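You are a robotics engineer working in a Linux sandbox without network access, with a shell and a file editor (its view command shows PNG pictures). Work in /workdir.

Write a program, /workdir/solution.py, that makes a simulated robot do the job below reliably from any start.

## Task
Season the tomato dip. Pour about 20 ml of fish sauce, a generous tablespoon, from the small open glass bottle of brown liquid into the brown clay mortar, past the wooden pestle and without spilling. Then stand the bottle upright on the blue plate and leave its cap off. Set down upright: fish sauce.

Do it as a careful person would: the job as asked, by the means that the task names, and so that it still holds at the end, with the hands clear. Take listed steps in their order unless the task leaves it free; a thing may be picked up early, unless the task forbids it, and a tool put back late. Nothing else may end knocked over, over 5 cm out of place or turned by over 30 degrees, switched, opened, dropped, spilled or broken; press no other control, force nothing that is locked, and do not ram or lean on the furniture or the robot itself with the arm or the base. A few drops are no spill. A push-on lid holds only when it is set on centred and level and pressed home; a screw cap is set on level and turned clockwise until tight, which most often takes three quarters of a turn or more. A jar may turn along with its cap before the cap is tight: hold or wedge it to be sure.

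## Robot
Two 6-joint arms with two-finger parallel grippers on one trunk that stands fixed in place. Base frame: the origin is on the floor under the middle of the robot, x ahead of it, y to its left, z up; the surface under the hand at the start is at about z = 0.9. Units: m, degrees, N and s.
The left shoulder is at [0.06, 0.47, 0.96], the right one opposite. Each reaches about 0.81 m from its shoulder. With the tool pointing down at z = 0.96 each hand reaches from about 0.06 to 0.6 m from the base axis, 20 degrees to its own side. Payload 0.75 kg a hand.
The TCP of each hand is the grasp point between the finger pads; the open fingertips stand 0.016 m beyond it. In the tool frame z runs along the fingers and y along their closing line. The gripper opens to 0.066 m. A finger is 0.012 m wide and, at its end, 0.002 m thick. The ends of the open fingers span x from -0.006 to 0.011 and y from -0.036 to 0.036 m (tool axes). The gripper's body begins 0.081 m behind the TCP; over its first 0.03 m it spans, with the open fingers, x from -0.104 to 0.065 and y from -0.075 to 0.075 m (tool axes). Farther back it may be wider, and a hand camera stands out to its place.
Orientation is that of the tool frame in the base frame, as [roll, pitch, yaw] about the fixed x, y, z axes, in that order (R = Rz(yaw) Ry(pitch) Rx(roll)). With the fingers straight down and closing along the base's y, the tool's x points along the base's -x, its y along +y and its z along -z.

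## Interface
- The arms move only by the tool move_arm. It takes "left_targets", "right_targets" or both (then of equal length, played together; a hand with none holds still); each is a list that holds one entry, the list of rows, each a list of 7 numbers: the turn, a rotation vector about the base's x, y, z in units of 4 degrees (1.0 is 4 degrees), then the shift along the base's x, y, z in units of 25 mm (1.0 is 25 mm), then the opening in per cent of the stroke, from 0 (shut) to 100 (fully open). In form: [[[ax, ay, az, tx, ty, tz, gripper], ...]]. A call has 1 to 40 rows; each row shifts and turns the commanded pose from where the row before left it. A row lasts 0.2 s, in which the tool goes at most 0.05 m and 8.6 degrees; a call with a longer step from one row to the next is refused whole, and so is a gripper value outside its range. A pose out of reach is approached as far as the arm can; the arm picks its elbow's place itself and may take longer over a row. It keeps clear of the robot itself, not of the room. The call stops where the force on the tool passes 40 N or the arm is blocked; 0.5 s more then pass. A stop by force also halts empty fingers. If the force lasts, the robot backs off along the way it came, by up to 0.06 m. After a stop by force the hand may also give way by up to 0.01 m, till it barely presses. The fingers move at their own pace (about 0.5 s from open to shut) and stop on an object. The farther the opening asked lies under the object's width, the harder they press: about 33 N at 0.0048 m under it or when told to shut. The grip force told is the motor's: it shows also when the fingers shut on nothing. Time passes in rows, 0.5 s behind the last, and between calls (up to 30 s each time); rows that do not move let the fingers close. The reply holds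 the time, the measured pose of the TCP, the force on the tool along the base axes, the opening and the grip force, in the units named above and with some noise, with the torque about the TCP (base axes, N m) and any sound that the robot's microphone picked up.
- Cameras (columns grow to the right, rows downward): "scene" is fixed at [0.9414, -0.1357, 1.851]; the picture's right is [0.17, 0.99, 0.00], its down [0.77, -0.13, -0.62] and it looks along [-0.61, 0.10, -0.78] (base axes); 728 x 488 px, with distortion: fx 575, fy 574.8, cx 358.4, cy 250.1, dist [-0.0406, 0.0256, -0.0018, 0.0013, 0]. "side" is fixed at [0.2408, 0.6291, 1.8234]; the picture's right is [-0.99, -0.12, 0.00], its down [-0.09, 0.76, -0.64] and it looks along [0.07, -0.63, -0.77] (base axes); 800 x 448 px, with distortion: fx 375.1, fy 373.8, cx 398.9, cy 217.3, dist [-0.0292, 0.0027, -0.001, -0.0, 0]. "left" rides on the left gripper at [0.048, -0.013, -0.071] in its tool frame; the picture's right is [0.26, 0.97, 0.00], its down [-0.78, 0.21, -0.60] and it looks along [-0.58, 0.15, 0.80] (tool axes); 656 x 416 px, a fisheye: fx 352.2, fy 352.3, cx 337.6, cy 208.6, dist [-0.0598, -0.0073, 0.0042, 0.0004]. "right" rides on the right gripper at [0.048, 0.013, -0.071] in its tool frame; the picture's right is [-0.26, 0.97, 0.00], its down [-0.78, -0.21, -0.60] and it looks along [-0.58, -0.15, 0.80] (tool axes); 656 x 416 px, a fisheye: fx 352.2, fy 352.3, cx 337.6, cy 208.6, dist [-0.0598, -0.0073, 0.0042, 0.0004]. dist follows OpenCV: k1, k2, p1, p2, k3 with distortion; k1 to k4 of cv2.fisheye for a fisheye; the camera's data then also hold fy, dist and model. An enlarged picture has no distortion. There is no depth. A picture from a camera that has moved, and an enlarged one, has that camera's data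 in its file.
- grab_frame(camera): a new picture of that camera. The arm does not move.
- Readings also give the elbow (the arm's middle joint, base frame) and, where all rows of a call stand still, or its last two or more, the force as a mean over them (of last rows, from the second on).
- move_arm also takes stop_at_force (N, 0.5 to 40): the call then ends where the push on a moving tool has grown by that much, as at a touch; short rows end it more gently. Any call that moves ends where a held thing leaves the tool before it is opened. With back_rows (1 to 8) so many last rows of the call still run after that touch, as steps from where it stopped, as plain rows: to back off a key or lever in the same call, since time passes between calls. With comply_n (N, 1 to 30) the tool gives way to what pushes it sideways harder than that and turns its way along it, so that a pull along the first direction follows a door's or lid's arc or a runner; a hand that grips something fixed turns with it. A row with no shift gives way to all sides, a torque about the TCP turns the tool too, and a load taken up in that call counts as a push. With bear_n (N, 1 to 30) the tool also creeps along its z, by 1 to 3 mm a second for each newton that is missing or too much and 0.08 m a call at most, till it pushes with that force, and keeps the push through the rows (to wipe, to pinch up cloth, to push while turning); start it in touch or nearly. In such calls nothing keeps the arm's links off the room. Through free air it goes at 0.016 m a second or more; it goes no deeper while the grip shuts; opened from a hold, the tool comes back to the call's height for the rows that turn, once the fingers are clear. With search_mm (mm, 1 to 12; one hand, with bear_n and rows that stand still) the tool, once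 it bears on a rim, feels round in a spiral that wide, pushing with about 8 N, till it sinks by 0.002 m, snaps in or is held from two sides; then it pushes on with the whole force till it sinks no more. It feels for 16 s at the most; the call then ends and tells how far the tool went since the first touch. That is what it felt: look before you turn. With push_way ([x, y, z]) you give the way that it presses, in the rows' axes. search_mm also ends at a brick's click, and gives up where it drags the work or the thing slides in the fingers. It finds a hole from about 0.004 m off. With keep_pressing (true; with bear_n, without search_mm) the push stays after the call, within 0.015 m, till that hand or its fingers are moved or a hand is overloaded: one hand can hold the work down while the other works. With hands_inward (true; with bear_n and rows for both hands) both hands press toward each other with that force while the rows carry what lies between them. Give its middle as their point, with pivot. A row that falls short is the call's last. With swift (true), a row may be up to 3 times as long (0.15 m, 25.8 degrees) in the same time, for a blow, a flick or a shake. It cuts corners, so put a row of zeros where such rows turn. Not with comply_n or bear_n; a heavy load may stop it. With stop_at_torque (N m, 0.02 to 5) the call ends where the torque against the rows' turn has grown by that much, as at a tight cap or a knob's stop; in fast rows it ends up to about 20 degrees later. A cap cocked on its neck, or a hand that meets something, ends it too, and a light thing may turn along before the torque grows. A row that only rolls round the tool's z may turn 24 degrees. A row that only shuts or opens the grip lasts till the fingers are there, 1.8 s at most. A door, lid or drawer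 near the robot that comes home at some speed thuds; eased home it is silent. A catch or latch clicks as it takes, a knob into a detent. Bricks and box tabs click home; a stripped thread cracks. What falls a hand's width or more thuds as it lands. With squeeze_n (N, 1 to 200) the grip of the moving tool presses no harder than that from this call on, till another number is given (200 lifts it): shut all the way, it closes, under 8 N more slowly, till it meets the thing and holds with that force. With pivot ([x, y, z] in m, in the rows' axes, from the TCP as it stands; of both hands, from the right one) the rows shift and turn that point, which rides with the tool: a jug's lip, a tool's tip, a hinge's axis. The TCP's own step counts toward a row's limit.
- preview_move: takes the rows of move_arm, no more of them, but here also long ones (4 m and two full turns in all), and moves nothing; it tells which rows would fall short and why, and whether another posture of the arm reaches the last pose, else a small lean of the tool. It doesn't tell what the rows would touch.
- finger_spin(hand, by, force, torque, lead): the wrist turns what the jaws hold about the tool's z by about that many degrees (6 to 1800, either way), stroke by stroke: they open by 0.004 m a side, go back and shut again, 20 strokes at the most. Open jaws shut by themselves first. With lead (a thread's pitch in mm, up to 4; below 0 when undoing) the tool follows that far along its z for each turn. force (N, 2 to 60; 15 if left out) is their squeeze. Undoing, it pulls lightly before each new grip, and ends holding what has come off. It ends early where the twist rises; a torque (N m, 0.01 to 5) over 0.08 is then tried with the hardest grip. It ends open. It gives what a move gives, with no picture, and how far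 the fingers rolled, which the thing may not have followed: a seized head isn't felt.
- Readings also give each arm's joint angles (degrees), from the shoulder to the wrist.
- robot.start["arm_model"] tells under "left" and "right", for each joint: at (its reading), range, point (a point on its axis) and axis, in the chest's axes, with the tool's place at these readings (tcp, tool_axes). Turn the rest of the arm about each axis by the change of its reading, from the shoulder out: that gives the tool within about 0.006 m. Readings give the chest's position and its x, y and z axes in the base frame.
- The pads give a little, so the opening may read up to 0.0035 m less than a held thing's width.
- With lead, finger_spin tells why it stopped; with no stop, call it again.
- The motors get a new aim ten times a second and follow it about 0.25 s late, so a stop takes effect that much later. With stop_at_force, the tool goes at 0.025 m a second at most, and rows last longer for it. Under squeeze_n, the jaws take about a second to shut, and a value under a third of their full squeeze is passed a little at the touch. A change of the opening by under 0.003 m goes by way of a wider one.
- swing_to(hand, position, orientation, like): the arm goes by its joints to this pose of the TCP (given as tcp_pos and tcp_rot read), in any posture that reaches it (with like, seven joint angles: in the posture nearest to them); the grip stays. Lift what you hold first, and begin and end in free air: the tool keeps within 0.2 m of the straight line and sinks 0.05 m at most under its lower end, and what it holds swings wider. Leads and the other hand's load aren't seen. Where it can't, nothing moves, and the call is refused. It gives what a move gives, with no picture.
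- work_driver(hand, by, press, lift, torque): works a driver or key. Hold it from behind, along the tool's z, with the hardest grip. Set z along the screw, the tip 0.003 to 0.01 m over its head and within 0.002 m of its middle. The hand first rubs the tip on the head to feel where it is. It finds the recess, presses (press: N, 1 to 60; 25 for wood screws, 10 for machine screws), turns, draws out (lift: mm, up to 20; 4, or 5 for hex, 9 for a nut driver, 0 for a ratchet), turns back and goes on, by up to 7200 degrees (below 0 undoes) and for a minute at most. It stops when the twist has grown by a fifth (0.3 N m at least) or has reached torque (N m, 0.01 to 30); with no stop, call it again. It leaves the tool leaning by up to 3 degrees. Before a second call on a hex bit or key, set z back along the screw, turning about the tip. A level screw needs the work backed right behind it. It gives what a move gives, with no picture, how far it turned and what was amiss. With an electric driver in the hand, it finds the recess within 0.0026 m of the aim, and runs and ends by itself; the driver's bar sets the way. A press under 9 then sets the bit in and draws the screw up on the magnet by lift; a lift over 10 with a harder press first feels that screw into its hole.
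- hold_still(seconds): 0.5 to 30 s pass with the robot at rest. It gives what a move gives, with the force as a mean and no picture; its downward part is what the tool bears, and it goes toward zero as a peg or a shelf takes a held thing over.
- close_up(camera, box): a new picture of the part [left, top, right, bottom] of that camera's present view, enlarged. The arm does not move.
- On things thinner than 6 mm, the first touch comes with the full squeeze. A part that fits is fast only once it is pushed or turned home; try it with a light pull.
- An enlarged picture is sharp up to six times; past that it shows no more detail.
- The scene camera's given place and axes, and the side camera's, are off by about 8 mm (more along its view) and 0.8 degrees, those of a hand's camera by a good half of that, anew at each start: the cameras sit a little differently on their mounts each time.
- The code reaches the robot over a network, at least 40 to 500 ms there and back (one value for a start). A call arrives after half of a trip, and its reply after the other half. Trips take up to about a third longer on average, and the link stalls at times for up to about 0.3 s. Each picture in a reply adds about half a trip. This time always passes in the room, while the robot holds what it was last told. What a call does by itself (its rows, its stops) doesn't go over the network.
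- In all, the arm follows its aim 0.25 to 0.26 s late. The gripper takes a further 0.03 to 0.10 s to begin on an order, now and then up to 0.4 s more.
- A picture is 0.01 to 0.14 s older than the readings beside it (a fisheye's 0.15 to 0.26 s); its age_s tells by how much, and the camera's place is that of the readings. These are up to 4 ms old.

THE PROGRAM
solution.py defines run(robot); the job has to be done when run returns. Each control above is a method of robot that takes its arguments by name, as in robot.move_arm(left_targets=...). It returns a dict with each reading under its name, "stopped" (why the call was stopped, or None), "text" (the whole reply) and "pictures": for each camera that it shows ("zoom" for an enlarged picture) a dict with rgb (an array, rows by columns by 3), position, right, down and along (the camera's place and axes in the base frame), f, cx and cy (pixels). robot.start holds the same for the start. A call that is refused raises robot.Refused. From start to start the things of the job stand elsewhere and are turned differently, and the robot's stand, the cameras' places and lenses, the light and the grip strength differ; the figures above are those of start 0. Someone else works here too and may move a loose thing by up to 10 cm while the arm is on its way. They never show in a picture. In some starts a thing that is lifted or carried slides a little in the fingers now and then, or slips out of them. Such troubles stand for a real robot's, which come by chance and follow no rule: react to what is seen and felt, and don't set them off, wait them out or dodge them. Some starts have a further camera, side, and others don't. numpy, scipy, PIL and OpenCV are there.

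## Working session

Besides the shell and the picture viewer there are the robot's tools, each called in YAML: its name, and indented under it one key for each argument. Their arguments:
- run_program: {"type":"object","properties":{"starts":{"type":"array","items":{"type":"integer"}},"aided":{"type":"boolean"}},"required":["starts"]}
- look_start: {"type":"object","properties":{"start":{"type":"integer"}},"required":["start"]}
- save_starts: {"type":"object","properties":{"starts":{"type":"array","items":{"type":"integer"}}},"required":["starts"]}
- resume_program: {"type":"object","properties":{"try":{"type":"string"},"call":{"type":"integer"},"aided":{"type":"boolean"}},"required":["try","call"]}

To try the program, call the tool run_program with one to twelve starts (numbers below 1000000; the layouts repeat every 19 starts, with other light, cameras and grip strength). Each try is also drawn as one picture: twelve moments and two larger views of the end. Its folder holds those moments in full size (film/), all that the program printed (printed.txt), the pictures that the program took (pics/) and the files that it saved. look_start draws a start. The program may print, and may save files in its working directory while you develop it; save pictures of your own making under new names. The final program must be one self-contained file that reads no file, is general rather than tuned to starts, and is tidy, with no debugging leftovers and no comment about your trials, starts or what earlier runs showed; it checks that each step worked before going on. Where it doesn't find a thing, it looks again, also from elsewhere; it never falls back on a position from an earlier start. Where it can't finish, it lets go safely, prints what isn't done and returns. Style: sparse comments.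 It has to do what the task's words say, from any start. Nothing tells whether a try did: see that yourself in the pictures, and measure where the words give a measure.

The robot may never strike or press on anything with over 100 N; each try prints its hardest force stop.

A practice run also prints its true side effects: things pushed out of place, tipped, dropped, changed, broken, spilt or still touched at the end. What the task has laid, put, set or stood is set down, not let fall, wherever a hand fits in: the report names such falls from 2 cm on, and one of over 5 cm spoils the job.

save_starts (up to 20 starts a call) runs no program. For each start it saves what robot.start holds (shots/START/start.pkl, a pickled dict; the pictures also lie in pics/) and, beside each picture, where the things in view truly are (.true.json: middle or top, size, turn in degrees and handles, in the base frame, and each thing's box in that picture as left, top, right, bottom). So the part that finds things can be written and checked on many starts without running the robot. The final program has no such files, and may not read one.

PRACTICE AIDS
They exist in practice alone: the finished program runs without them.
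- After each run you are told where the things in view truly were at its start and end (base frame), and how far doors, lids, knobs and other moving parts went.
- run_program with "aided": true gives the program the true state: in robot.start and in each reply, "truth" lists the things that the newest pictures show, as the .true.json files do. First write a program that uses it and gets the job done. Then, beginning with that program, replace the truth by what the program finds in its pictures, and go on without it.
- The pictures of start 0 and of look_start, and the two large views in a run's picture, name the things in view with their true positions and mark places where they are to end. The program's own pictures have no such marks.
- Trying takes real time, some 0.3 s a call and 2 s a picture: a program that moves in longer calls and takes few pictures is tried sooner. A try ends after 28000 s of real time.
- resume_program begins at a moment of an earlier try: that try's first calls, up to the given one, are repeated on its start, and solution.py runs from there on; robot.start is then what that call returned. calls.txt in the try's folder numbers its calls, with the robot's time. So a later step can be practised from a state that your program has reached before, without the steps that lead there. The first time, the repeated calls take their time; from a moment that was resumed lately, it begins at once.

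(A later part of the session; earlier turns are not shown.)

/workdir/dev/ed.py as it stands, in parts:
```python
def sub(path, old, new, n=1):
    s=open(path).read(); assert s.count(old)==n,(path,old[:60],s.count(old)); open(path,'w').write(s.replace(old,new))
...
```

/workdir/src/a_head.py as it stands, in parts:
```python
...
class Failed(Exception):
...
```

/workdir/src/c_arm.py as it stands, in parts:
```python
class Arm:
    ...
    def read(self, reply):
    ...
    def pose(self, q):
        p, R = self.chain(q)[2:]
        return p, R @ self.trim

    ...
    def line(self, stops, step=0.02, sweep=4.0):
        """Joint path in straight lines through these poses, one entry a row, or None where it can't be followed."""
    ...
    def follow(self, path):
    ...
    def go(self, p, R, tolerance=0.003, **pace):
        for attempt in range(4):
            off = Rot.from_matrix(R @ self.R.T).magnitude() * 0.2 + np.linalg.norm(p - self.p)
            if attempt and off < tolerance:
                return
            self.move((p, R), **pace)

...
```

```bash
cd /workdir && cat src/d_job.py
```

```text
def bottle_balls(foot, axis):
    return np.array([[*(foot + z * axis), r] for z, r in (
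        (0.024, 0.03), (0.05, 0.029), (0.08, 0.029), (0.105, 0.026), (0.135, 0.018), (0.163, 0.015))])


def gap_between(a, b):
    return (cdist(a[:, :3], b[:, :3]) - a[:, 3:] - b[:, 3]).min()


def overall(margins):
    """One mark for a set of margins, led by the smallest; below zero none will do."""
    margins = np.array(margins)
    return -np.log(np.exp(-3 * margins).mean()) / 3 if margins.min() > 0 else -np.inf


class Job:
    def __init__(self, robot):
        self.robot = robot
        self.arms = [Arm(robot, 'left'), Arm(robot, 'right')]
        self.eyes = {arm: Camera(robot, arm.hand, arm) for arm in self.arms}
        self.fixed = [Camera(robot, name) for name in ('scene', 'side') if name in robot.start['pictures']]
        self.counter = COUNTER
        self.bottle = self.mortar = self.plate = self.pestle = None
        self.pestle_votes = 0
        self.arm = self.held = self.taken_from = None
        self.full = self.last_tilt = None
        self.poured, self.blind_pours, self.dosed = 0.0, 0, False
        self.look_times, self.vain_tries = [2.0], collections.Counter()

    def other(self, arm):
        return self.arms[arm is self.arms[0]]

    # Finding things

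    @staticmethod
    def spot_bottle(camera, near, span):
        if max(span) > 0.07:
            near, span = search_bottle(camera.frame(), near, span)[0], (0.015, 0.015, 0)
        pic = camera.zoom(near + 0.09 * UP, 0.1 + max(span))
        foot, _, fits = fit_bottle(pic, *search_bottle(pic, near, span, step=0.002), 1.0, (0.01, 0.01, 0.0003))
        return foot, max(fits[2], fits[:2].min(), fits.mean() * (fits[2] > 0.3))

    @staticmethod
    def spot_mortar(camera, near, span):
        return find_mortar(camera.frame(), near, span)

    @staticmethod
    def spot_plate(camera, near, span):
        return find_plate(camera.frame(), near, span)

    def locate(self, name, near=WORK_MIDDLE, span=WORK_SPAN):
        """Where the bottle, mortar or plate stands: from the fixed cameras, else from a free hand's."""
        spot, near = getattr(self, 'spot_' + name), np.array([*near[:2], self.counter])
        sightings = []
        for camera in itertools.chain(self.fixed, self.other_views(near, 2)):
            sightings.append(spot(camera, near, span))
            place, seen = max(sightings, key=lambda s: s[1])
            if seen > (0.6 if len(sightings) < len(self.fixed) else 0.35):
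                setattr(self, name, place)
                if camera.arm:
                    self.go_home(camera.arm)
                return
        raise Failed(f'the {name} was not found')

    def locate_again(self, name):
        self.locate(name, getattr(self, name), (0.15, 0.15, 0))

    def has_moved(self, name):
        """Look again with the hand in the way: only a clear shift replaces what is known."""
        before = getattr(self, name)
        self.locate_again(name)
        if np.linalg.norm(getattr(self, name) - before) > 0.022:
            return True
        setattr(self, name, before)
        return False

    def other_views(self, place, count):
        for arm in sorted(self.arms, key=lambda a: np.linalg.norm(a.shoulder - place)):
            if not self.load(arm):
                self.go_home(arm)
                for _ in self.viewpoints(arm, place + 0.08 * UP, (0.42, 0.5), self.obstacles(arm), count):
                    yield self.eyes[arm]
                self.go_home(arm)

    def locate_pestle(self):
        """Which way the pestle leans. One view alone leaves that in doubt."""
        azimuths, more = np.arange(0, 360, 5), self.other_views(self.mortar, 1) if len(self.fixed) < 2 else []
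        for pic in (camera.frame() for camera in itertools.chain(self.fixed, more)):
            self.pestle_votes += pestle_scores(pic, find_mortar(pic, self.mortar, (0.06, 0.06, 0))[0], azimuths)
        self.pestle = azimuths[self.pestle_votes.argmax()]

    def survey(self):
        self.locate('mortar')
        self.locate_pestle()
        self.locate('plate')
        self.locate('bottle')

    def align_cameras(self):
        """Shift the fixed cameras so that they see the standing bottle where the hand finds it."""
        self.counter, blind = self.bottle[2], []
        for camera in self.fixed:
            foot, seen = self.spot_bottle(camera, self.bottle, (0.06, 0.06, 0))
            if seen > 0.35:
                camera.place = camera.place + self.bottle - foot
                camera.unsure = unit(self.bottle + 0.1 * UP - camera.place)
            else:
                blind.append(camera)
        self.fixed.sort(key=lambda camera: camera in blind)

    def sight(self, arm, guesses, span):
        """The bottle's foot and axis from the arm's own camera, near one of these guesses, or None."""
        eye, best, seen = self.eyes[arm], 0, None
        for (foot, axis), (reach, step) in itertools.product(guesses, ((0.016, 0.002), (span, 0.004))):
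            pic = eye.frame() if reach > 0.05 else eye.zoom(foot + 0.095 * axis, 0.062 + reach)
            near, leaning = search_bottle(pic, foot, (reach, reach, min(reach, 0.04)), axis, (-6, -3, 0, 3, 6), step)
            near, leaning, (lower, upper, ring) = fit_bottle(pic, near, leaning, 6.0)
            # The lettering can pass for a poorly seen lower band; the gripper can hide the ring of a held bottle.
            mark = max(lower, 0.3) + upper + ring
            if mark > best and (lower + upper > 0.4 and ring > 0.3 or lower + upper > 1 and self.held):
                best, seen = mark, (near, leaning)
                if min(lower, ring) > 0.3:
                    break
        return seen

    # Planning

    def load(self, arm):
        return [bottle_balls(*self.held)] if arm is self.arm and self.held else []

    def obstacles(self, arm):
        """The other arm, and the bottle where it stands."""
        other, stands = self.other(arm), self.bottle is not None and not self.held
        return [other.balls(other.q, self.load(other))] + [bottle_balls(self.bottle, UP) for _ in range(stands)]

    def pestle_balls(self):
        return np.column_stack([pestle_axis(self.mortar, self.pestle, 12), [PESTLE_R] * 12])

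    def clearance(self, balls, others=()):
        X, r = balls[:, :3], balls[:, 3]
        floor, gaps = self.counter, [gap_between(balls, other) for other in others]
        if self.plate is not None:
            floor = floor + PLATE_RIM * (np.linalg.norm((X - self.plate)[:, :2], axis=1) < PLATE_R + 0.5 * r)
        if self.pestle is not None:
            d = X - self.mortar
            beside = np.hypot(d[:, 0], d[:, 1]) - np.interp(d[:, 2], (0, 0.14), (MORTAR_FOOT_R, MORTAR_R))
            gaps += [(np.hypot(beside.clip(0), (d[:, 2] - MORTAR_H).clip(0)) - r).min(),
                     gap_between(balls, self.pestle_balls())]
        return min((X[:, 2] - floor - r).min() + 0.01, *gaps)

    def rate(self, arm, poses, load=(), margins=()):
        margins = list(margins)
        for p, R in poses:
            q = arm.ik(p, R)
            if q is None or arm.freedom(q) < 0 or q[3] * q[4] * arm.shoulder[1] < 0:
                return -np.inf
            margins += [min(arm.freedom(q), (q[2] - arm.LEAST_BEND) / 15),
                        (self.clearance(arm.balls(q, load)) - 0.005) / 0.025]
        return overall(margins)

    def in_hand(self):
        """The bottle's foot and axis in tool axes, as it is or will be held."""
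        return self.held or (-GRIP_Z * side_grip(0)[2], side_grip(0)[2])

    def upright(self, azimuth):
        R = side_grip(azimuth)
        return turn_onto(R @ self.in_hand()[1], UP) @ R

    def plan_stand(self, arm, foot, give=0.0):
        """Mark, foot and hand azimuth for the bottle standing here, or up to give nearer to the arm."""
        plans, nearer = [], unit((arm.shoulder - foot) * [1, 1, 0])
        for azimuth, short in itertools.product(range(-90, 91, 5), np.arange(0, give + 0.001, 0.01)):
            R = self.upright(azimuth)
            p = foot + short * nearer - R @ self.in_hand()[0]
            mark = self.rate(arm, [(p, R), (p + 0.04 * UP, R), (p - STANDOFF * R[:, 2], R)])
            plans.append((mark - 15 * short, foot + short * nearer, azimuth))
        return max(plans, key=lambda plan: plan[0])

    def pour_poses(self, bearing, azimuth, way, height, swivel=0):
        """From upright beside the mortar to tipped over it; from the third on, only the wrist rolls."""
        foot, axis = self.in_hand()
        rolled = [self.upright(azimuth) @ turn(UP, way * roll) for roll in (34, 68, 96, 90)]
        forward = unit(rolled[-1] @ axis * [1, 1, 0])
        mouth = self.mortar + AIM_R * heading(bearing) - 0.005 * forward + (MORTAR_H + height) * UP
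        p = mouth - rolled[-1] @ (foot + MOUTH_Z * axis)
        beside = -0.07 * forward - 0.03 * heading(azimuth) - 0.04 * UP
        return list(zip(p + np.outer((1, 0.4, 0, 0), beside), [self.upright(azimuth + swivel)] + rolled))

    def plan_pour(self, arm):
        """The stream is to land on the bare wall beside the pestle, not on the pieces heaped behind its foot."""
        plans, load = [], [bottle_balls(*self.in_hand())]
        for plan in itertools.product(self.pestle + np.array(AIM_TURNS), range(-70, 71, 10), (1, -1), POUR_HEIGHTS):
            poses = self.pour_poses(*plan)
            detour = 3 * np.linalg.norm((poses[0][0] - self.bottle)[:2]) + 40 * (plan[3] - POUR_HEIGHTS[0])
            plans.append((self.rate(arm, poses, load) - detour, plan))
        mark, plan = max(plans, key=lambda plan: plan[0])
        # Upright, the bottle is turned toward the free hand, which reads its level.
        for swivel in -np.sign(arm.shoulder[1]) * np.arange(50, -1, -10):
            if self.rate(arm, self.pour_poses(*plan, swivel)[:1], load) > 0.6:
                break
        return mark, (*plan, swivel)

    def plan_plate(self, arm):
        return self.plan_stand(arm, self.plate + PLATE_FLOOR * UP, 0.02)

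    def plan_aside(self):
        """Foot and hand azimuth on the counter near where the bottle was taken from, in reach of the arm next due."""
        spots = [foot for foot in box_grid(self.taken_from, (0.08, 0.08, 0), 0.02)
                 if np.linalg.norm((foot - self.plate)[:2]) > PLATE_R + BODY_R + 0.01
                 and np.linalg.norm((foot - self.mortar)[:2]) > MORTAR_R + BODY_R + 0.01]
        spots.sort(key=lambda foot: np.linalg.norm(foot - self.taken_from))
        hand_on = self.dosed or self.plan_pour(self.arm)[0] == -np.inf
        for arms, least in itertools.product([self.arms] * int(hand_on) + [[self.arm]], (0.8, 0)):
            for foot in spots:
                if all(self.plan_stand(arm, foot)[0] > least for arm in arms):
                    return self.plan_stand(self.arm, foot)[1:]
        raise Failed('no free place for the bottle')

    def choose_arm(self):
        """The arm for what is left to do. One that can't do it all hands the bottle on by way of the counter."""
        options = []
        for arm, branch in itertools.product(self.arms, (1, -1)):
            arm.work_branch = branch
            to_bottle, to_plate = self.plan_stand(arm, self.bottle)[0], self.plan_plate(arm)[0]
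            to_goal = to_plate if self.dosed else self.plan_pour(arm)[0]
            marks = np.clip([to_bottle, to_goal, to_plate], (-np.inf, -3, -1), 1.2)
            options.append((marks @ [1, 2, 1] - self.vain_tries[arm, branch] ** 2, to_goal, arm, branch))
        mark, _, arm, arm.work_branch = max(options, key=lambda option: option[0])
        if -np.inf in (mark, max(option[1] for option in options)):
            raise Failed('the bottle or its goal is out of reach')
        self.vain_tries[arm, arm.work_branch] += 1
        return arm

    # Moving

    def swing(self, arm, q, others):
        """Go by the joints if the way is clear."""
        gaps = [self.clearance(arm.balls(step), others) for step in np.linspace(arm.q, q, 25)]
        if min(gaps) < min(0.04, gaps[0] - 0.002, gaps[-1] - 0.002):
            return False
        try:
            arm.swing(q)
        except self.robot.Refused:
            return False
        return True

    def travel(self, arm, p, R):
        """Go straight, round the mortar or over the top, whichever is clear. From a tight spot the gap must widen."""
        self.go_home(self.other(arm))
        others, top, load = self.obstacles(arm), max(arm.p[2], p[2]), self.load(arm)
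        if load:
            load.append([*self.held[0], SLIDE_ROOM])
        aside = [(arm.p + 0.02 * UP + 0.025 * unit((arm.p - self.mortar) * [1, 1, 0]), arm.R)]
        overs = [[(np.r_[arm.p[:2], z], arm.R), (np.r_[p[:2], z], R)] for z in top + np.arange(0, 0.26, 0.05)]
        for wanted, via in itertools.product((0.02, 0.01), [[], overs[0][:1], aside] + overs):
            path = arm.line(via + [(p, R)])
            if path is None or min(q[2] for q in path) < min(arm.LEAST_BEND, arm.q[2], path[-1][2]) - 4:
                continue
            gaps = np.array([self.clearance(arm.balls(q, load), others) for q in [arm.q] + path])
            track = np.array([arm.pose(q)[0][:2] for q in [arm.q] + path])
            widening = (gaps[[0, -1]] - 0.004 + 0.25 * cdist(track, track[[0, -1]])).min(1)
            if (gaps > np.minimum(wanted, widening)).all():
                arm.follow(path)
                return arm.go(p, R)
        raise Failed('no clear way for the hand')

    def viewpoints(self, arm, target, distances, others, count):
        """Swing the arm's camera to one place after another from where it looks down on the target."""
        views, used = [], []
        for bearing, slope, distance in itertools.product(range(0, 360, 15), (1.3, 1.12), distances):
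            eye = target + distance * unit(heading(bearing) + slope * UP)
            line = np.column_stack([np.linspace(eye, target, 8)[:-2], [0] * 6])
            in_sight = gap_between(line, others[0][:len(arm.HAND)]) / 0.04
            for roll, branch in itertools.product(range(0, 360, 20), (1, -1)):
                q = arm.ik(*self.eyes[arm].tool_pose(eye, target, roll), branch)
                if q is not None and arm.freedom(q) > 0:
                    room = (self.clearance(arm.balls(q), others) - 0.03) / 0.03
                    views.append((overall([arm.freedom(q), room, in_sight]) * slope ** 6, bearing, q))
        for mark, bearing, q in sorted(views, key=lambda view: (view[2][2] < arm.LEAST_BEND, -view[0])):
            new = all(abs(bearing - b) > 20 for b in used)
            if len(used) < count and mark > 0 and new and self.swing(arm, q, others):
                used.append(bearing)
                yield

    def go_home(self, arm):
        for _ in range(6):
            if arm.at_home() or self.swing(arm, arm.home, self.obstacles(arm)):
                return
            arm.move((arm.p + 0.04 * UP - 0.02 * arm.R[:, 2], arm.R))

    def back_off(self, arm, distance):
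        if distance:
            arm.move((arm.p - distance * arm.R[:, 2], arm.R), step=0.012)

    # Taking and putting

    def standoff(self, arm):
        mark, _, azimuth = self.plan_stand(arm, self.bottle)
        if mark == -np.inf:
            raise Failed('the bottle is out of reach')
        R = side_grip(azimuth)
        return self.bottle + GRIP_Z * UP - STANDOFF * R[:, 2], R

    def get_ready(self, arm):
        p, R = self.standoff(arm)
        for nearer, height in itertools.product((0, 0.06), np.arange(0.13, 0.35, 0.04)):
            q = arm.ik(p + height * UP + nearer * unit(arm.shoulder - p), R)
            if q is not None and q[2] > arm.LEAST_BEND and self.swing(arm, q, self.obstacles(arm)):
                return
        raise Failed('no clear way to the bottle')

    def close_in(self, arm):
        """Bring the open fingers round the bottle, guided by the hand camera. False if it isn't where it was."""
        p, R = self.standoff(arm)
        self.travel(arm, p, R)
        for gap, slack in ((STANDOFF, 0.02), (0.06, 0.02), (0.028, 0.012), (0, 0.008)):
            if gap < STANDOFF:
                arm.go(self.bottle + GRIP_Z * UP - gap * R[:, 2], R, 0.002, step=0.012)
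            seen = self.sight(arm, [(self.bottle, UP)], 0.12)
            if seen is None or angle_between(seen[1], UP) > 12:
                self.back_off(arm, STANDOFF - gap)
                self.locate_again('bottle')
                return False
            error = turn_onto(seen[1], UP) if gap > 0.05 else np.eye(3)
            arm.retrim(error)
            before, self.bottle = self.bottle, arm.p + error @ (seen[0] - arm.p)
            if np.linalg.norm((self.bottle - before)[:2]) > slack:
                self.back_off(arm, STANDOFF - gap)
                self.align_cameras()
                self.locate_again('mortar')
                return False
        return True

    def measure_hold(self):
        """Find how the bottle sits in the fingers, by their opening and the hand camera. True if it sits well."""
        arm, (foot, axis) = self.arm, self.in_hand()
        if arm.width < 0.012:
            self.bottle, self.held = np.r_[(arm.p + arm.R @ foot)[:2], self.counter], None
            return False
        if arm.width < 0.04:
            foot = foot - (foot @ axis + np.interp(arm.width, (0.02, 0.04), (0.14, 0.11))) * axis
        pivoted = [arm.R @ turn([0, 1, 0], lean) for lean in (0, -16, 16)]
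        seen = self.sight(arm, [(arm.p + R @ foot, R @ axis) for R in pivoted], 0.04)
        foot, axis = self.held = ((seen[0] - arm.p) @ arm.R, seen[1] @ arm.R) if seen else (foot, axis)
        height, outward = -foot @ axis, (foot - (foot @ axis) * axis)[2]
        return abs(height - GRIP_Z) < 0.01 and -0.03 < outward < 0.007 and angle_between(axis, side_grip(0)[2]) < 12

    def check_hold(self):
        sits_well = self.measure_hold()
        if not self.held:
            raise Failed('the bottle slipped out')
        return sits_well

    def pick(self, arm):
        self.arm = arm
        self.get_ready(arm)
        self.locate_again('bottle')
        for _ in range(6):
            if self.close_in(arm):
                self.align_cameras()
                self.taken_from = self.bottle
                arm.grip(0)
                self.held = self.in_hand()
                arm.move((arm.p + 0.035 * UP, arm.R), step=0.008)
                if self.measure_hold():
                    return
                if self.held:
                    self.lower(np.r_[arm.p[:2], self.counter - arm.R[2] @ self.held[0]], arm.R)
                self.release()
                self.locate_again('bottle')
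        raise Failed('the bottle could not be picked up')

    def lower(self, p, R):
        """Go down till the hand no longer follows because the bottle stands, as it should with the TCP at p."""
        arm, start, stalls = self.arm, self.arm.p[2], 0
        while arm.p[2] > p[2] - 0.025:
            height = arm.p[2]
            arm.move((np.r_[p[:2], height - 0.004], R), step=0.003)
            stalls = stalls + 1 if height - arm.p[2] < 0.0018 else 0
            # Joint friction stalls the hand too, above all before it has begun to sink.
            expected = arm.p[2] < min(start - 0.012, p[2] + 0.01)
            if stalls >= (3 if expected else 10) or stalls and arm.push > 20:
                return arm.move((arm.p + 0.0007 * stalls * UP, R))
        raise Failed('the bottle met no support')

    def release(self):
        arm = self.arm
        if self.held:
            self.bottle = arm.p + arm.R @ self.held[0]
        arm.grip(100)
        self.held = None
        self.back_off(arm, STANDOFF)

    def hover(self, foot, azimuth):
        R = self.upright(azimuth)
        self.travel(self.arm, foot + 0.052 * UP - R @ self.held[0], R)
        self.check_hold()

    def set_down(self, foot, azimuth):
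        R = self.upright(azimuth)
        p = foot - R @ self.held[0]
        self.arm.go(p + 0.03 * UP, R, step=0.006)
        self.lower(p, R)
        self.release()

    def stand_on_plate(self):
        """Set the bottle down there, unless the plate is out of this arm's reach."""
        for _ in range(4):
            self.locate_again('plate')
            mark, foot, azimuth = self.plan_plate(self.arm)
            if mark == -np.inf:
                return
            self.hover(foot, azimuth)
            if not self.has_moved('plate'):
                return self.set_down(foot, azimuth)
        raise Failed('the plate keeps moving')

    def withdraw(self):
        """Stand what is held on the counter, and take both hands home."""
        if self.held:
            self.measure_hold()
        if self.held:
            self.level_off()
            self.has_moved('mortar')
            self.has_moved('plate')
            place = self.plan_aside()
            self.hover(*place)
            self.set_down(*place)
        for arm in self.arms:
            if arm.opening < 100:
                arm.grip(100)
            self.go_home(arm)
```

```bash
cd /workdir && cat src/a_head.py src/c_arm.py src/z_run.py; cat build.sh; cat dev/ed.py
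```

```text
"""Pour about 20 ml of fish sauce into the mortar, then stand the bottle on the blue plate."""
import collections
import itertools

import cv2
import numpy as np
from scipy.spatial.distance import cdist
from scipy.spatial.transform import Rotation as Rot

UP = np.array([0.0, 0.0, 1.0])
COUNTER = 0.9
WORK_MIDDLE, WORK_SPAN = np.array([0.47, 0.0, COUNTER]), (0.24, 0.5, 0)

# The things' shapes, in m from their foot.
BODY_R, BORE_R, RING_R = 0.026, 0.024, 0.0138
BANDS = ((0.0292, 0.034), (0.090, 0.095))
LABEL_TOP, RING_Z, MOUTH_Z, LIP_R = 0.097, 0.155, 0.173, 0.01
PLATE_R, PLATE_FLAT_R, PLATE_RIM, PLATE_FLOOR = 0.135, 0.065, 0.023, 0.009
MORTAR_R, MORTAR_H, MORTAR_FOOT_R = 0.106, 0.162, 0.062
PESTLE_R, PESTLE_LEAN, PESTLE_LENGTH = 0.025, 28, 0.3

GRIP_Z, GRIP_PITCH, STANDOFF, SLIDE_ROOM = 0.069, 18, 0.13, 0.025
AIM_R, AIM_TURNS, POUR_HEIGHTS = 0.052, (80, -65), (0.06, 0.075, 0.09, 0.105)
DOSE_ML, SHORT_ML = 20.0, (1.7, 2.8)
ML_PER_M, FLOW_PER_STREAM_MM2, SLOW_FLOW = 2030.0, 0.0085, 0.7
# The sauce reaches the lip at this tilt, less one degree for so many ml in the bottle.
LAST_DROP_TILT, ML_PER_DEGREE = 96.0, 12.0


class Failed(Exception):
    pass


def unit(v):
    return v / (np.linalg.norm(v) + 1e-12)


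def turn(axis, degrees):
    return Rot.from_rotvec(np.radians(degrees) * unit(np.asarray(axis, float))).as_matrix()


def angle_between(a, b):
    return np.degrees(np.arctan2(np.linalg.norm(np.cross(a, b)), a @ b))


def turn_onto(a, b):
    return turn(np.cross(a, b), angle_between(a, b))


def heading(azimuth):
    return np.array([np.cos(np.radians(azimuth)), np.sin(np.radians(azimuth)), 0.0])


def side_grip(azimuth):
    """Tool axes for a grip from the side, the hand camera below and looking up the bottle."""
    return turn(UP, azimuth) @ turn([0, 1, 0], 90 + GRIP_PITCH)


def box_grid(centre, span, step):
    axes = [np.arange(-round(s / step), round(s / step) + 1) * step for s in span]
    return centre + np.stack(np.meshgrid(*axes, indexing='ij'), -1).reshape(-1, 3)


def pestle_axis(mortar, azimuth, n):
    way = heading(azimuth) * np.sin(np.radians(PESTLE_LEAN)) + UP * np.cos(np.radians(PESTLE_LEAN))
    return mortar + 0.025 * UP - 0.005 * heading(azimuth) + np.linspace(0.02, PESTLE_LENGTH - 0.01, n)[:, None] * way


class Arm:
    """One arm. Its joints stick, so every move is planned in joint angles and aimed past their play."""
    PLAY = np.array([0.2, 0.85, 0.45, 0.15, 0.2, 0.3])
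    # With the elbow straighter than this, joint friction alone can trip the force stop.
    LEAST_BEND = 32
    HAND = np.array(
        [(0.004, s * (0.034 + 0.25 * b), 0.016 - b, 0.004 + 0.17 * b)
         for s in (-1, 1) for b in np.linspace(0, 0.08, 6)]
        + [(x, y, -0.1, 0.02) for x in (-0.02, 0.015) for y in (-0.057, -0.02, 0.02, 0.057)]
        + [(x, y, -0.1, 0.02) for x in (-0.086, -0.053, 0.046) for y in (-0.02, 0.02)]
        + [(0, 0, z, 0.048) for z in (-0.135, -0.165, -0.2)])

    def __init__(self, robot, hand):
        self.robot, self.hand = robot, hand
        model, chest = robot.start['arm_model'][hand], np.array(robot.start['chest position'])
        points = np.array(model['point']) + chest
        self.shoulder, upper = points[1], points[3] - points[1]
        self.links = np.linalg.norm([upper, points[5] - points[3], model['tcp'] + chest - points[5]], axis=1)
        bend = angle_between(upper, UP) * np.sign(upper[0]) - model['at'][1]
        side = np.sign(model['axis'][0][2])
        self.signs, self.zeros = np.array([side, 1, 1, side, 1, side]), np.array([0, bend, -bend, 0, 0, 0])
        self.limits = np.delete(model['range'], 2, 0) + self.zeros[:, None]
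        self.trim, self.play, self.opening, self.work_branch = np.eye(3), np.zeros(6), 100, -1
        self.read(robot.start)
        self.home = self.aim = self.q

    def read(self, reply):
        self.p = np.array(reply[self.hand + '_tcp_pos'], float)
        self.R = Rot.from_euler('xyz', reply[self.hand + '_tcp_rot'], degrees=True).as_matrix() @ self.trim
        self.width, self.push = reply[self.hand + '_width'], reply[self.hand + '_wrist_force'][2]
        self.time = reply['time_s']
        angles = np.delete(reply[self.hand + '_joint angles'], 2) * self.signs + self.zeros
        self.branch = 1 if angles[4] > 0 else -1
        q = self.ik(self.p, self.R, self.branch)
        self.q = q if q is not None and np.abs(q - angles).max() < 10 else angles

    def retrim(self, correction):
        """Take the tool to be truly turned by this rotation from where it is read."""
        self.trim = self.trim @ self.R.T @ correction @ self.R
        self.R = correction @ self.R

    def ik(self, p, R, branch=None):
        R, branch = R @ self.trim.T, branch or self.work_branch
        a, b, c = self.links
        w = p - c * R[:, 2] - self.shoulder
        d = np.linalg.norm(w)
        if not 0.1 < d < a + b - 0.001:
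            return None
        base = np.degrees(np.arctan2(w[1], w[0]))
        upper = np.degrees(np.arccos(w[2] / d) - np.arccos((a * a + d * d - b * b) / (2 * a * d)))
        elbow = 180 - np.degrees(np.arccos((a * a + b * b - d * d) / (2 * a * b)))
        M = Rot.from_euler('ZY', [base, upper + elbow], degrees=True).as_matrix().T @ R * branch
        wrist = np.arctan2(M[1, 2], M[0, 2]), branch * np.arccos(np.clip(branch * M[2, 2], -1, 1)), \
            np.arctan2(M[2, 1], -M[2, 0])
        return np.array([base, upper, elbow, *np.degrees(wrist)])

    def chain(self, q):
        """Elbow, wrist, TCP and the tool's axes as they are read."""
        upper, fore = Rot.from_euler('ZY', [[q[0], q[1]], [q[0], q[1] + q[2]]], degrees=True).as_matrix()
        R = fore @ Rot.from_euler('ZYZ', q[3:], degrees=True).as_matrix()
        elbow = self.shoulder + self.links[0] * upper[:, 2]
        wrist = elbow + self.links[1] * fore[:, 2]
        return elbow, wrist, wrist + self.links[2] * R[:, 2], R

    def pose(self, q):
        p, R = self.chain(q)[2:]
        return p, R @ self.trim

    def balls(self, q, load=()):
        """Hand, load and forearm as rows of x, y, z and radius."""
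        elbow, wrist, p, R = self.chain(q)
        own = np.vstack([self.HAND, *load])
        return np.vstack([np.column_stack([p + own[:, :3] @ (R @ self.trim).T, own[:, 3]]),
                          np.column_stack([np.linspace(wrist, elbow, 7), [0.04] * 7])])

    def freedom(self, q):
        """How far the posture is from stretched, from a straight wrist and from the stops: 1 is ample, 0 too little."""
        stops = np.minimum(q - self.limits[:, 0], self.limits[:, 1] - q).min()
        return min((q[2] - 16) / 25, (abs(q[4]) - 8) / 20, (stops - 4) / 20)

    def line(self, stops, step=0.02, sweep=4.0):
        """Joint path in straight lines through these poses, one entry a row, or None where it can't be followed."""
        path, (p0, R0) = [self.q], (self.p, self.R)
        for p, R in stops:
            spin = Rot.from_matrix(R @ R0.T).as_rotvec()
            n = 1 + int(1.57 * max(np.linalg.norm(p - p0) / step, np.degrees(np.linalg.norm(spin)) / sweep))
            for t in (1 - np.cos(np.linspace(0, np.pi, n + 1)[1:])) / 2:
                q = self.ik(p0 + t * (p - p0), Rot.from_rotvec(t * spin).as_matrix() @ R0, self.branch)
                if q is None or np.abs(q - path[-1]).max() > 30:
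                    return None
                if (q < self.limits[:, 0]).any() or (q > self.limits[:, 1]).any():
                    return None
                path.append(q)
            p0, R0 = p, R
        return path[1:]

    def follow(self, path):
        q, sag, rows = self.q, self.aim - self.q - self.play, []
        for goal in path:
            self.play = np.where(np.abs(goal - q) > 0.1 * self.PLAY, self.PLAY * np.sign(goal - q), self.play)
            (p0, R0), q = self.pose(self.aim), goal
            self.aim = q + sag + self.play
            p, R = self.pose(self.aim)
            row = np.r_[np.degrees(Rot.from_matrix(R @ R0.T).as_rotvec()) / 4, (p - p0) / 0.025]
            n = int(max(np.linalg.norm(row[:3]) / 2.1, np.linalg.norm(row[3:]) / 1.95)) + 1
            rows += [[*(row / n).tolist(), self.opening]] * n
        for i in range(0, len(rows), 40):
            self.arrive(self.robot.move_arm(**{self.hand + '_targets': [rows[i:i + 40]]}))

    def arrive(self, reply):
        self.read(reply)
        if reply['stopped']:
            self.aim, self.play = self.q, np.zeros(6)
            raise Failed(f"the {self.hand} arm was stopped: {reply['stopped']}")

    def move(self, *stops, **pace):
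        path = self.line(stops, **pace)
        if path is None:
            raise Failed(f'the {self.hand} arm cannot get there')
        self.follow(path + path[-1:])

    def go(self, p, R, tolerance=0.003, **pace):
        for attempt in range(4):
            off = Rot.from_matrix(R @ self.R.T).magnitude() * 0.2 + np.linalg.norm(p - self.p)
            if attempt and off < tolerance:
                return
            self.move((p, R), **pace)

    def swing(self, q):
        p, R = self.chain(q)[2:]
        reply = self.robot.swing_to(hand=self.hand, position=p.tolist(),
                                    orientation=Rot.from_matrix(R).as_euler('xyz', degrees=True).tolist(),
                                    like=np.insert((q - self.zeros) * self.signs, 2, 0).tolist())
        self.aim, self.play = q, self.PLAY * np.sign(q - self.q)
        self.arrive(reply)

    def at_home(self):
        return np.abs(self.q - self.home).max() < 5

    def grip(self, opening):
        self.opening = opening
        self.follow([self.q] * 4)


class Camera:
    """A fixed camera, or one that rides on an arm. Its pictures carry the best known camera pose."""

    def __init__(self, robot, name, arm=None):
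        self.robot, self.name, self.arm = robot, name, arm
        self.wide = wide = robot.start['pictures'][name]
        self.white = white_of(wide)
        self.place = np.array(wide['position'], float)
        self.axes = np.column_stack([wide['right'], wide['down'], wide['along']])
        if arm:
            self.place = (self.place - arm.p) @ arm.R + mount_error(wide, arm.p, arm.R)
            self.axes = arm.R.T @ self.axes
        # The way along which the camera's place is least well known.
        self.unsure = self.axes[:, 2]

    def posed(self, pic):
        p, R = (self.arm.p, self.arm.R) if self.arm else (0, np.eye(3))
        right, down, along = (R @ self.axes).T
        return dict(pic, white=self.white, position=p + R @ self.place, unsure=R @ self.unsure,
                    right=right, down=down, along=along)

    def frame(self):
        return self.posed(self.robot.grab_frame(camera=self.name)['pictures'][self.name])

    def zoom(self, centre, radius):
        wide = self.posed(self.wide)
        size = np.array(wide['rgb'].shape[1::-1])
        middle = project(wide, centre).clip(8, size - 8)
        half = max(16, wide['f'] * np.arctan(radius / np.linalg.norm(centre - wide['position'])))
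        box = np.r_[middle - half, middle + half].clip(0, np.r_[size, size]).astype(int)
        return self.posed(self.robot.close_up(camera=self.name, box=box.tolist())['pictures']['zoom'])

    def tool_pose(self, eye, target, roll):
        """The tool's pose that puts this hand camera at eye, looking at the target."""
        along = unit(target - eye)
        right = turn(along, roll) @ unit(np.cross(along, UP))
        R = np.column_stack([right, np.cross(along, right), along]) @ self.axes.T
        return eye - R @ self.place, R


    # Pouring

    def read_level(self):
        """Height of the sauce in the upright bottle as the free hand's camera sees it now, or None."""
        arm, eye = self.arm, self.eyes[self.other(self.arm)]
        foot, axis = arm.p + arm.R @ self.held[0], arm.R @ self.held[1]
        foot = search_bottle(eye.frame(), foot, (0.06, 0.06, 0.03), axis, step=0.004)[0]
        pic = eye.zoom(foot + 0.085 * axis, 0.085)
        foot, axis = search_bottle(pic, foot, (0.03, 0.03, 0.04), axis, (-6, -3, 0, 3, 6))
        foot, axis, fits = fit_bottle(pic, foot, axis, 6.0)
        level, sharpness = sauce_level(pic, foot, axis)
        return level if fits[2] > 0.6 and fits[0] + fits[1] > 0.1 and sharpness > 0.35 else None

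    def measure_dose(self, plan):
        """Replace the estimate of what is poured by the fall of the level, if that shows from some place."""
        arm, free = self.arm, self.other(self.arm)
        postures = [arm.q] + [arm.ik(*pose) for pose in self.pour_poses(*plan)]
        sweep = np.vstack([arm.balls(q, self.load(arm)) for q in postures if q is not None])
        target = arm.p + arm.R @ (self.held[0] + 0.075 * self.held[1])
        views = self.viewpoints(free, target, (0.26, 0.32, 0.38), [sweep], 4)
        for _ in views if free.at_home() else itertools.chain([None], views):
            level = self.read_level()
            if level:
                self.full = self.full or level * ML_PER_M + self.poured
                self.poured, self.blind_pours = self.full - level * ML_PER_M, 0
                return
        if self.blind_pours > 1:
            raise Failed('neither the level nor the stream shows')
        print('The level does not show; going by the drops seen.')

    def tilt(self):
        return angle_between(self.arm.R @ (self.held[1] * [1, 0, 1]), UP)

    def roll(self, steps):
        """Tip the bottle farther by these degrees, one a row, with the wrist alone."""
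        arm = self.arm
        way = np.sign(np.cross(UP, arm.R @ self.held[1]) @ arm.R[:, 2])
        arm.follow([arm.q + np.r_[np.zeros(5), way * total] for total in np.cumsum(steps)])

    def level_off(self):
        if self.tilt() > 75:
            self.roll([-5] * 5)

    def stream(self):
        """Roughly the ml a second that run out."""
        arm, eye, (foot, axis) = self.arm, self.eyes[self.arm], self.held
        lip = arm.p + arm.R @ (foot + MOUTH_Z * axis) - LIP_R * UP
        looks = (eye.zoom(lip - 0.02 * UP, 0.05) for _ in range(3))
        first, second = next(looks), next(looks)
        if view_shifted(first, second):
            first, second = second, next(looks)
        area = stream_area(first, second, lip)
        # With the camera on the low side of the hand, a finger hides part of the fall.
        seen = 0.6 if arm.R[2, 1] * eye.place[1] < 0 else 1.0
        return min(area, 220) * FLOW_PER_STREAM_MM2 / seen if area > 26 else 0.0

    def trickle(self):
        """Tip till the sauce runs, keep it to a trickle till the drops seen add up to a portion, and tip back."""
        arm, missing = self.arm, DOSE_ML - self.poured
        portion = missing * np.interp(missing, (3, 12), (0.9, 0.58))
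        begin = (self.last_tilt or LAST_DROP_TILT - (self.full or BANDS[1][0] * ML_PER_M) / ML_PER_DEGREE) - 2
        for _ in range(2):
            rest = begin - self.tilt()
            if rest > 0.5:
                self.roll([*np.diff(rest * (1 - np.cos(np.linspace(0, np.pi, 3 + int(rest)))) / 2), 0, 0])
        out, limit, looked = 0.0, begin + 5, arm.time - 2
        for _ in range(30):
            flow = self.stream()
            if flow and not out:
                limit = self.tilt() + 0.5 + portion / ML_PER_DEGREE
            self.look_times.append(arm.time - looked)
            gained, looked = flow * self.look_times[-1], arm.time
            out += gained
            farther = flow < SLOW_FLOW and (not out or out + 3 < portion)
            if self.tilt() > limit or not farther and (not flow or out + gained / 2 > portion):
                break
            self.roll([0.25, 0.25, 0] if farther else [0])
        self.last_tilt, self.blind_pours = self.tilt(), 0 if out else self.blind_pours + 1
        self.poured += out
        self.roll([-4, -6, -6, -4] + [0] * 6)

    def pour(self, plan):
        """From beside the mortar over it and back. False if the mortar moved or can't be reached as the bottle sits."""
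        arm, poses = self.arm, self.pour_poses(*plan)
        arm.move(*poses[1:3], sweep=5)
        self.check_hold()
        ready = self.can_pour(plan) and not self.has_moved('mortar')
        if ready:
            poses = self.pour_poses(*plan)
            arm.go(*poses[2])
            self.trickle()
            self.vain_tries.clear()
        arm.move(poses[1], poses[0], sweep=5)
        return ready

    def can_pour(self, plan):
        by_body = self.arm.width > 0.04
        return by_body and self.rate(self.arm, self.pour_poses(*plan), self.load(self.arm)) > -np.inf

    def carry_to_mortar(self):
        for _ in range(4):
            self.locate_again('mortar')
            mark, plan = self.plan_pour(self.arm)
            if mark == -np.inf:
                raise Failed(f'the {self.arm.hand} arm does not reach the mortar')
            self.travel(self.arm, *self.pour_poses(*plan)[0])
            if not self.has_moved('mortar'):
                return plan
        raise Failed('the mortar keeps moving')

    def dose(self):
        """Pour in portions, reading the level after each."""
        plan = self.carry_to_mortar()
        for _ in range(12):
            self.arm.read(self.robot.hold_still(seconds=1.5))
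            sits_well = self.check_hold()
            self.measure_dose(plan)
            # The least that can be added is what runs out between two looks, at about 1 ml a second.
            self.dosed = self.poured > DOSE_ML - np.clip(np.median(self.look_times), *SHORT_ML)
            if self.dosed:
                return
            if not sits_well:
                raise Failed('the bottle slid in the fingers')
            if not self.can_pour(plan) or self.has_moved('mortar') or not self.pour(plan):
                self.locate_pestle()
                plan = self.carry_to_mortar()
        raise Failed('too little sauce comes out')

    def advance(self):
        """Look at how things stand and do what is left of the job. True if nothing was."""
        self.withdraw()
        self.survey()
        if self.dosed and np.linalg.norm((self.bottle - self.plate)[:2]) < PLATE_FLAT_R:
            return True
        self.pick(self.choose_arm())
        if not self.dosed:
            self.dose()
        self.stand_on_plate()
        return False


def run(robot):
    job, troubles = Job(robot), (Failed, robot.Refused)
    for _ in range(12):
        try:
            if job.advance():
                print(f'Poured {job.poured:.1f} ml; the bottle stands on the plate.')
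                return
        except troubles as trouble:
            print(f'Trouble: {trouble}.')
    try:
        job.withdraw()
    except troubles as trouble:
        print(f'Could not withdraw: {trouble}.')
    if not job.dosed:
        print(f'Not done: {job.poured:.0f} of {DOSE_ML:.0f} ml are poured.')
    print('Not done: the bottle is not seen standing on the plate.')
cd /workdir; cat src/a_head.py src/b_vision.py src/c_arm.py src/d_job.py src/z_run.py > solution.py
for f in "$@"; do cat dev/$f.py >> solution.py; done; python3 -m py_compile solution.py && wc -l solution.py
def sub(path, old, new, n=1):
    s=open(path).read(); assert s.count(old)==n,(path,old[:60],s.count(old)); open(path,'w').write(s.replace(old,new))
def between(path, a, b, new):
    s=open(path).read(); i=s.index(a); j=s.index(b,i) if b else len(s); open(path,'w').write(s[:i]+new+s[j:])
A,B,C,J,Z,H=['/workdir/'+f for f in 'src/a_head.py src/b_vision.py src/c_arm.py src/d_job.py src/z_run.py dev/hook.py'.split()]
```

```bash
cd /workdir && cp -r src old/src_024 && python3 - <<'EOF'
exec(open('/workdir/dev/ed.py').read())
sub(C, '''    def arrive(self, reply):
''', '''    def carry(self, path):
        """Follow the path in short stages, so that a load that slips down in the fingers isn't dragged far."""
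        width, track = self.width, [self.pose(q)[0] for q in path]
        stages = np.cumsum(np.linalg.norm(np.diff(track, axis=0), axis=1)) // 0.025
        for piece in np.split(path, 1 + np.flatnonzero(np.diff(stages))):
            self.follow([*piece, piece[-1]])
            if self.width < width - 0.004:
                raise Failed('the bottle slipped in the fingers')

    def arrive(self, reply):
''')
sub(J, '''            path = arm.line(via + [(p, R)])
''', '''            path = arm.line(via + [(p, R)], step=0.01 if load else 0.02)
''')
sub(J, '''                arm.follow(path)
                return arm.go(p, R)
''', '''                (arm.carry if load else arm.follow)(path)
                return arm.go(p, R)
''')
EOF
cat dev/mc.py | head -80; cat dev/hook.py
```

```text
__name__='x'; exec(open('/workdir/dev/mock.py').read())
seed,N=int(sys.argv[1]),int(sys.argv[2]); rng=np.random.default_rng(seed)
def put(a,p,R):
    a.move((p,R))
for k in range(N):
    j=job_of(0); j.pestle=rng.choice([15,20,25,30])
    j.mortar=np.array([rng.uniform(.46,.53),rng.uniform(-.32,.0),.9])
    while True:
        j.bottle=j.mortar+[rng.uniform(-.11,.03),rng.uniform(.135,.215),0]; j.plate=j.mortar+[rng.uniform(-.12,-.055),rng.uniform(.36,.51),0]
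        if np.linalg.norm(j.bottle-j.plate)>.18 and np.linalg.norm(j.bottle-j.mortar)>.14: break
    if len(sys.argv)>3 and not np.allclose(j.mortar[:2],eval(sys.argv[3]),atol=.006): continue
    s=f'm {j.mortar[:2]} b {j.bottle[:2]} d {np.linalg.norm(j.bottle-j.mortar):.3f} p {j.plate[:2]}: '; t0=time.process_time()
    j.locate=lambda *a:None; j.measure_hold=lambda:True
    def lower(p,R): j.arm.move((p,R))
    j.lower=lower
    done=False
    for it in range(12):
        try:
            j.withdraw()
            if j.dosed and np.linalg.norm((j.bottle-j.plate)[:2])<PLATE_FLAT_R: done=True; break
            a=j.arm=j.choose_arm(); s+=f'{a.hand[0]}{a.work_branch} '
            j.get_ready(a); p,R=j.standoff(a); j.travel(a,p,R); a.go(j.bottle+GRIP_Z*UP,R); j.taken_from=j.bottle; j.held=j.in_hand(); a.move((a.p+.035*UP,a.R))
            if len(sys.argv)>4 and it==0:
                mk,plan=j.plan_pour(a); p,R=j.pour_poses(*plan)[0]; print('plan',mk,plan,'from',a.p,a.q,'to',p,a.ik(p,R)); top=max(a.p[2],p[2])
                overs=[[(np.r_[a.p[:2],z],a.R),(np.r_[p[:2],z],R)] for z in top+np.arange(0,.26,.05)]
                for via in [[],overs[0][:1]]+overs:
                    path=a.line(via+[(p,R)])
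                    print([a.ik(*v) for v in via], None if path is None else (np.array([j.clearance(a.balls(q,j.load(a)),j.obstacles(a)) for q in [a.q]+path])*1e3).round().astype(int).tolist())
            if not j.dosed:
                plan=j.carry_to_mortar(); P=j.pour_poses(*plan); free=j.other(a)
                sweep=np.vstack([a.balls(q,j.load(a)) for q in [a.ik(*p) for p in P] if q is not None]); target=a.p+a.R@(j.held[0]+.075*j.held[1])
                n=0
                for _ in j.viewpoints(free,target,(.26,.32,.38),[sweep],4): n=1; break
                a.move(*P[1:3]); a.move(P[1],P[0]); j.dosed=True; j.vain_tries.clear(); s+=f'pour h{plan[3]} '+('' if n else 'NOVIEW ')
            j.stand_on_plate()
        except Failed as e:
            import traceback; s+=f"<{e} @{[f.name for f in traceback.extract_tb(e.__traceback__)][1:]}> "
    print('OK  ' if done and '<' not in s and 'NOVIEW' not in s else 'ok  ' if done else 'FAIL',s,round(time.process_time()-t0),flush=True)


import pickle, traceback, time as _time
np.set_printoptions(precision=4, suppress=True, linewidth=200)
_LOG, _STATE = [], {'truth': {}, 't': 0, 'n': 0, 'depth': 0}


class _Spy:
    def __init__(s, robot):
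        s._r, s.start, s.Refused = robot, robot.start, robot.Refused
        s._see(robot.start)

    def _see(s, r):
        for t in r.get('truth') or []:
            _STATE['truth'][t['name']] = t
        _STATE['t'] = r.get('time_s', _STATE['t'])

    def __getattr__(s, name):
        def call(**kw):
            _STATE['n'] += 1
            r = getattr(s._r, name)(**kw)
            s._see(r)
            _LOG.append((_STATE['n'], name, kw, {k: v for k, v in r.items() if k != 'pictures'}))
            if r.get('stopped') or 'sound' in r:
                print('   !!', _STATE['n'], name, r.get('stopped'), r.get('sound'))
            return r
        return call


def _short(x):
    if isinstance(x, (Arm,)): return x.hand
    if isinstance(x, Camera): return x.name
    if isinstance(x, dict): return 'pic'
    if isinstance(x, Job): return ''
    if isinstance(x, (tuple, list)): return '(' + ' '.join(map(_short, x)) + ')'
    if isinstance(x, np.ndarray): return str(x) if x.size <= 6 else 'M'
    if isinstance(x, float): return f'{x:.4f}'
    return str(x)


def _true(name):
    t = _STATE['truth'].get(name)
    return f" TRUE {t['centre']} tilt {t['tilt']} z {t['foot_top_z']}" if t else ''


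def _trace(owner, name, after=None, args=True):
    f = owner[name] if isinstance(owner, dict) else getattr(owner, name)

    def g(*a, **k):
        out = f(*a, **k)
        print(f"[{_STATE['n']:3d} {_STATE['t']:5.1f}] {name} {_short(a) if args else ''} -> {_short(out)}", after(*a) if after else '')
        return out
    if isinstance(owner, dict): owner[name] = g
    else: setattr(owner, name, g)


_B = 'fish sauce bottle'
_NAMES = {'bottle': _B, 'mortar': 'clay mortar', 'plate': 'dinner plate'}
_posed = Camera.posed
_PICS = {}
def _posed2(self, pic):
    out = _posed(self, pic)
    if pic is not self.wide: _PICS[_STATE['n']] = {k: v for k, v in out.items() if k != 'rgb'}
    return out
Camera.posed = _posed2
_fit = fit_bottle
def fit_bottle(pic, *a, **k):
    out = _fit(pic, *a, **k)
    _PICS.get(_STATE['n'], {})['fit'] = out
    _STATE['fit'] = out[2]
    return out
for _n in ('find_mortar', 'find_plate', 'sauce_level'): _trace(globals(), _n, args=False)
_trace(Job, 'roll', lambda s, *a: f'tilt {s.tilt():.2f} rows {len(a[0])}', False)
_trace(Job, 'locate', lambda s, n, *a: f'{n} {getattr(s, n)}' + _true(_NAMES[n]), False)
_trace(Job, 'locate_pestle', lambda s: s.pestle)
_trace(Job, 'has_moved')
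_trace(Job, 'choose_arm', lambda s: [a.work_branch for a in s.arms])
_trace(Job, 'sight', lambda s, a, *r: f"{_STATE['fit']} tcp {a.p}" + _true(_B), False)
_trace(Job, 'close_in', lambda s, a: f"trim {np.degrees(Rot.from_matrix(a.trim).as_rotvec())}")
_trace(Job, 'measure_hold', lambda s: (f"h {-s.held[0] @ s.held[1]:.4f} out {(s.held[0] - (s.held[0] @ s.held[1]) * s.held[1])[2]:.4f} lean {angle_between(s.held[1], side_grip(0)[2]):.1f}" if s.held else 'lost') + f" w {s.arm.width}")
_trace(Job, 'read_level', lambda s: f"{_STATE['fit']}" + _true(_B))
_trace(Job, 'measure_dose', lambda s, *a: f"poured {s.poured:.1f}", False)
_trace(Job, 'stream', lambda s: f"tilt {s.tilt():.2f}" + _true(_B))
_trace(Job, 'lower', lambda s, p, R: f"over floor {s.arm.p[2] - p[2]:.4f}", False)
_trace(Job, 'release', lambda s, *a: f"at {s.bottle}")
_trace(Job, 'carry_to_mortar')
_trace(Job, 'trickle', lambda s: f'est {s.poured:.1f}')
_trace(globals(), 'view_shifted', args=False)
_trace(Job, 'plan_aside')
_trace(Arm, 'swing', lambda s, q: f"q {s.q}")
_spot = Job.spot_bottle
def _spot2(c, *a):
    out = _spot(c, *a)
    print(f"[{_STATE['n']:3d} {_STATE['t']:5.1f}] spot_bottle {c.name} {_short(out)} {_STATE['fit']}")
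    return out
Job.spot_bottle = staticmethod(_spot2)
_run = run


def run(robot):
    import sys
    out, sys.stdout = sys.stdout, open('trace.txt', 'w', buffering=1)
    try:
        _run(_Spy(robot))
    except Exception:
        print(traceback.format_exc()[-400:])
    finally:
        print('END', _STATE['n'], _STATE['t'], 'cpu', _time.process_time())
        pickle.dump((_LOG, _PICS), open('log.pkl', 'wb'))
        sys.stdout = out
        print(''.join(l for l in open('trace.txt') if not l.startswith('[')))
```

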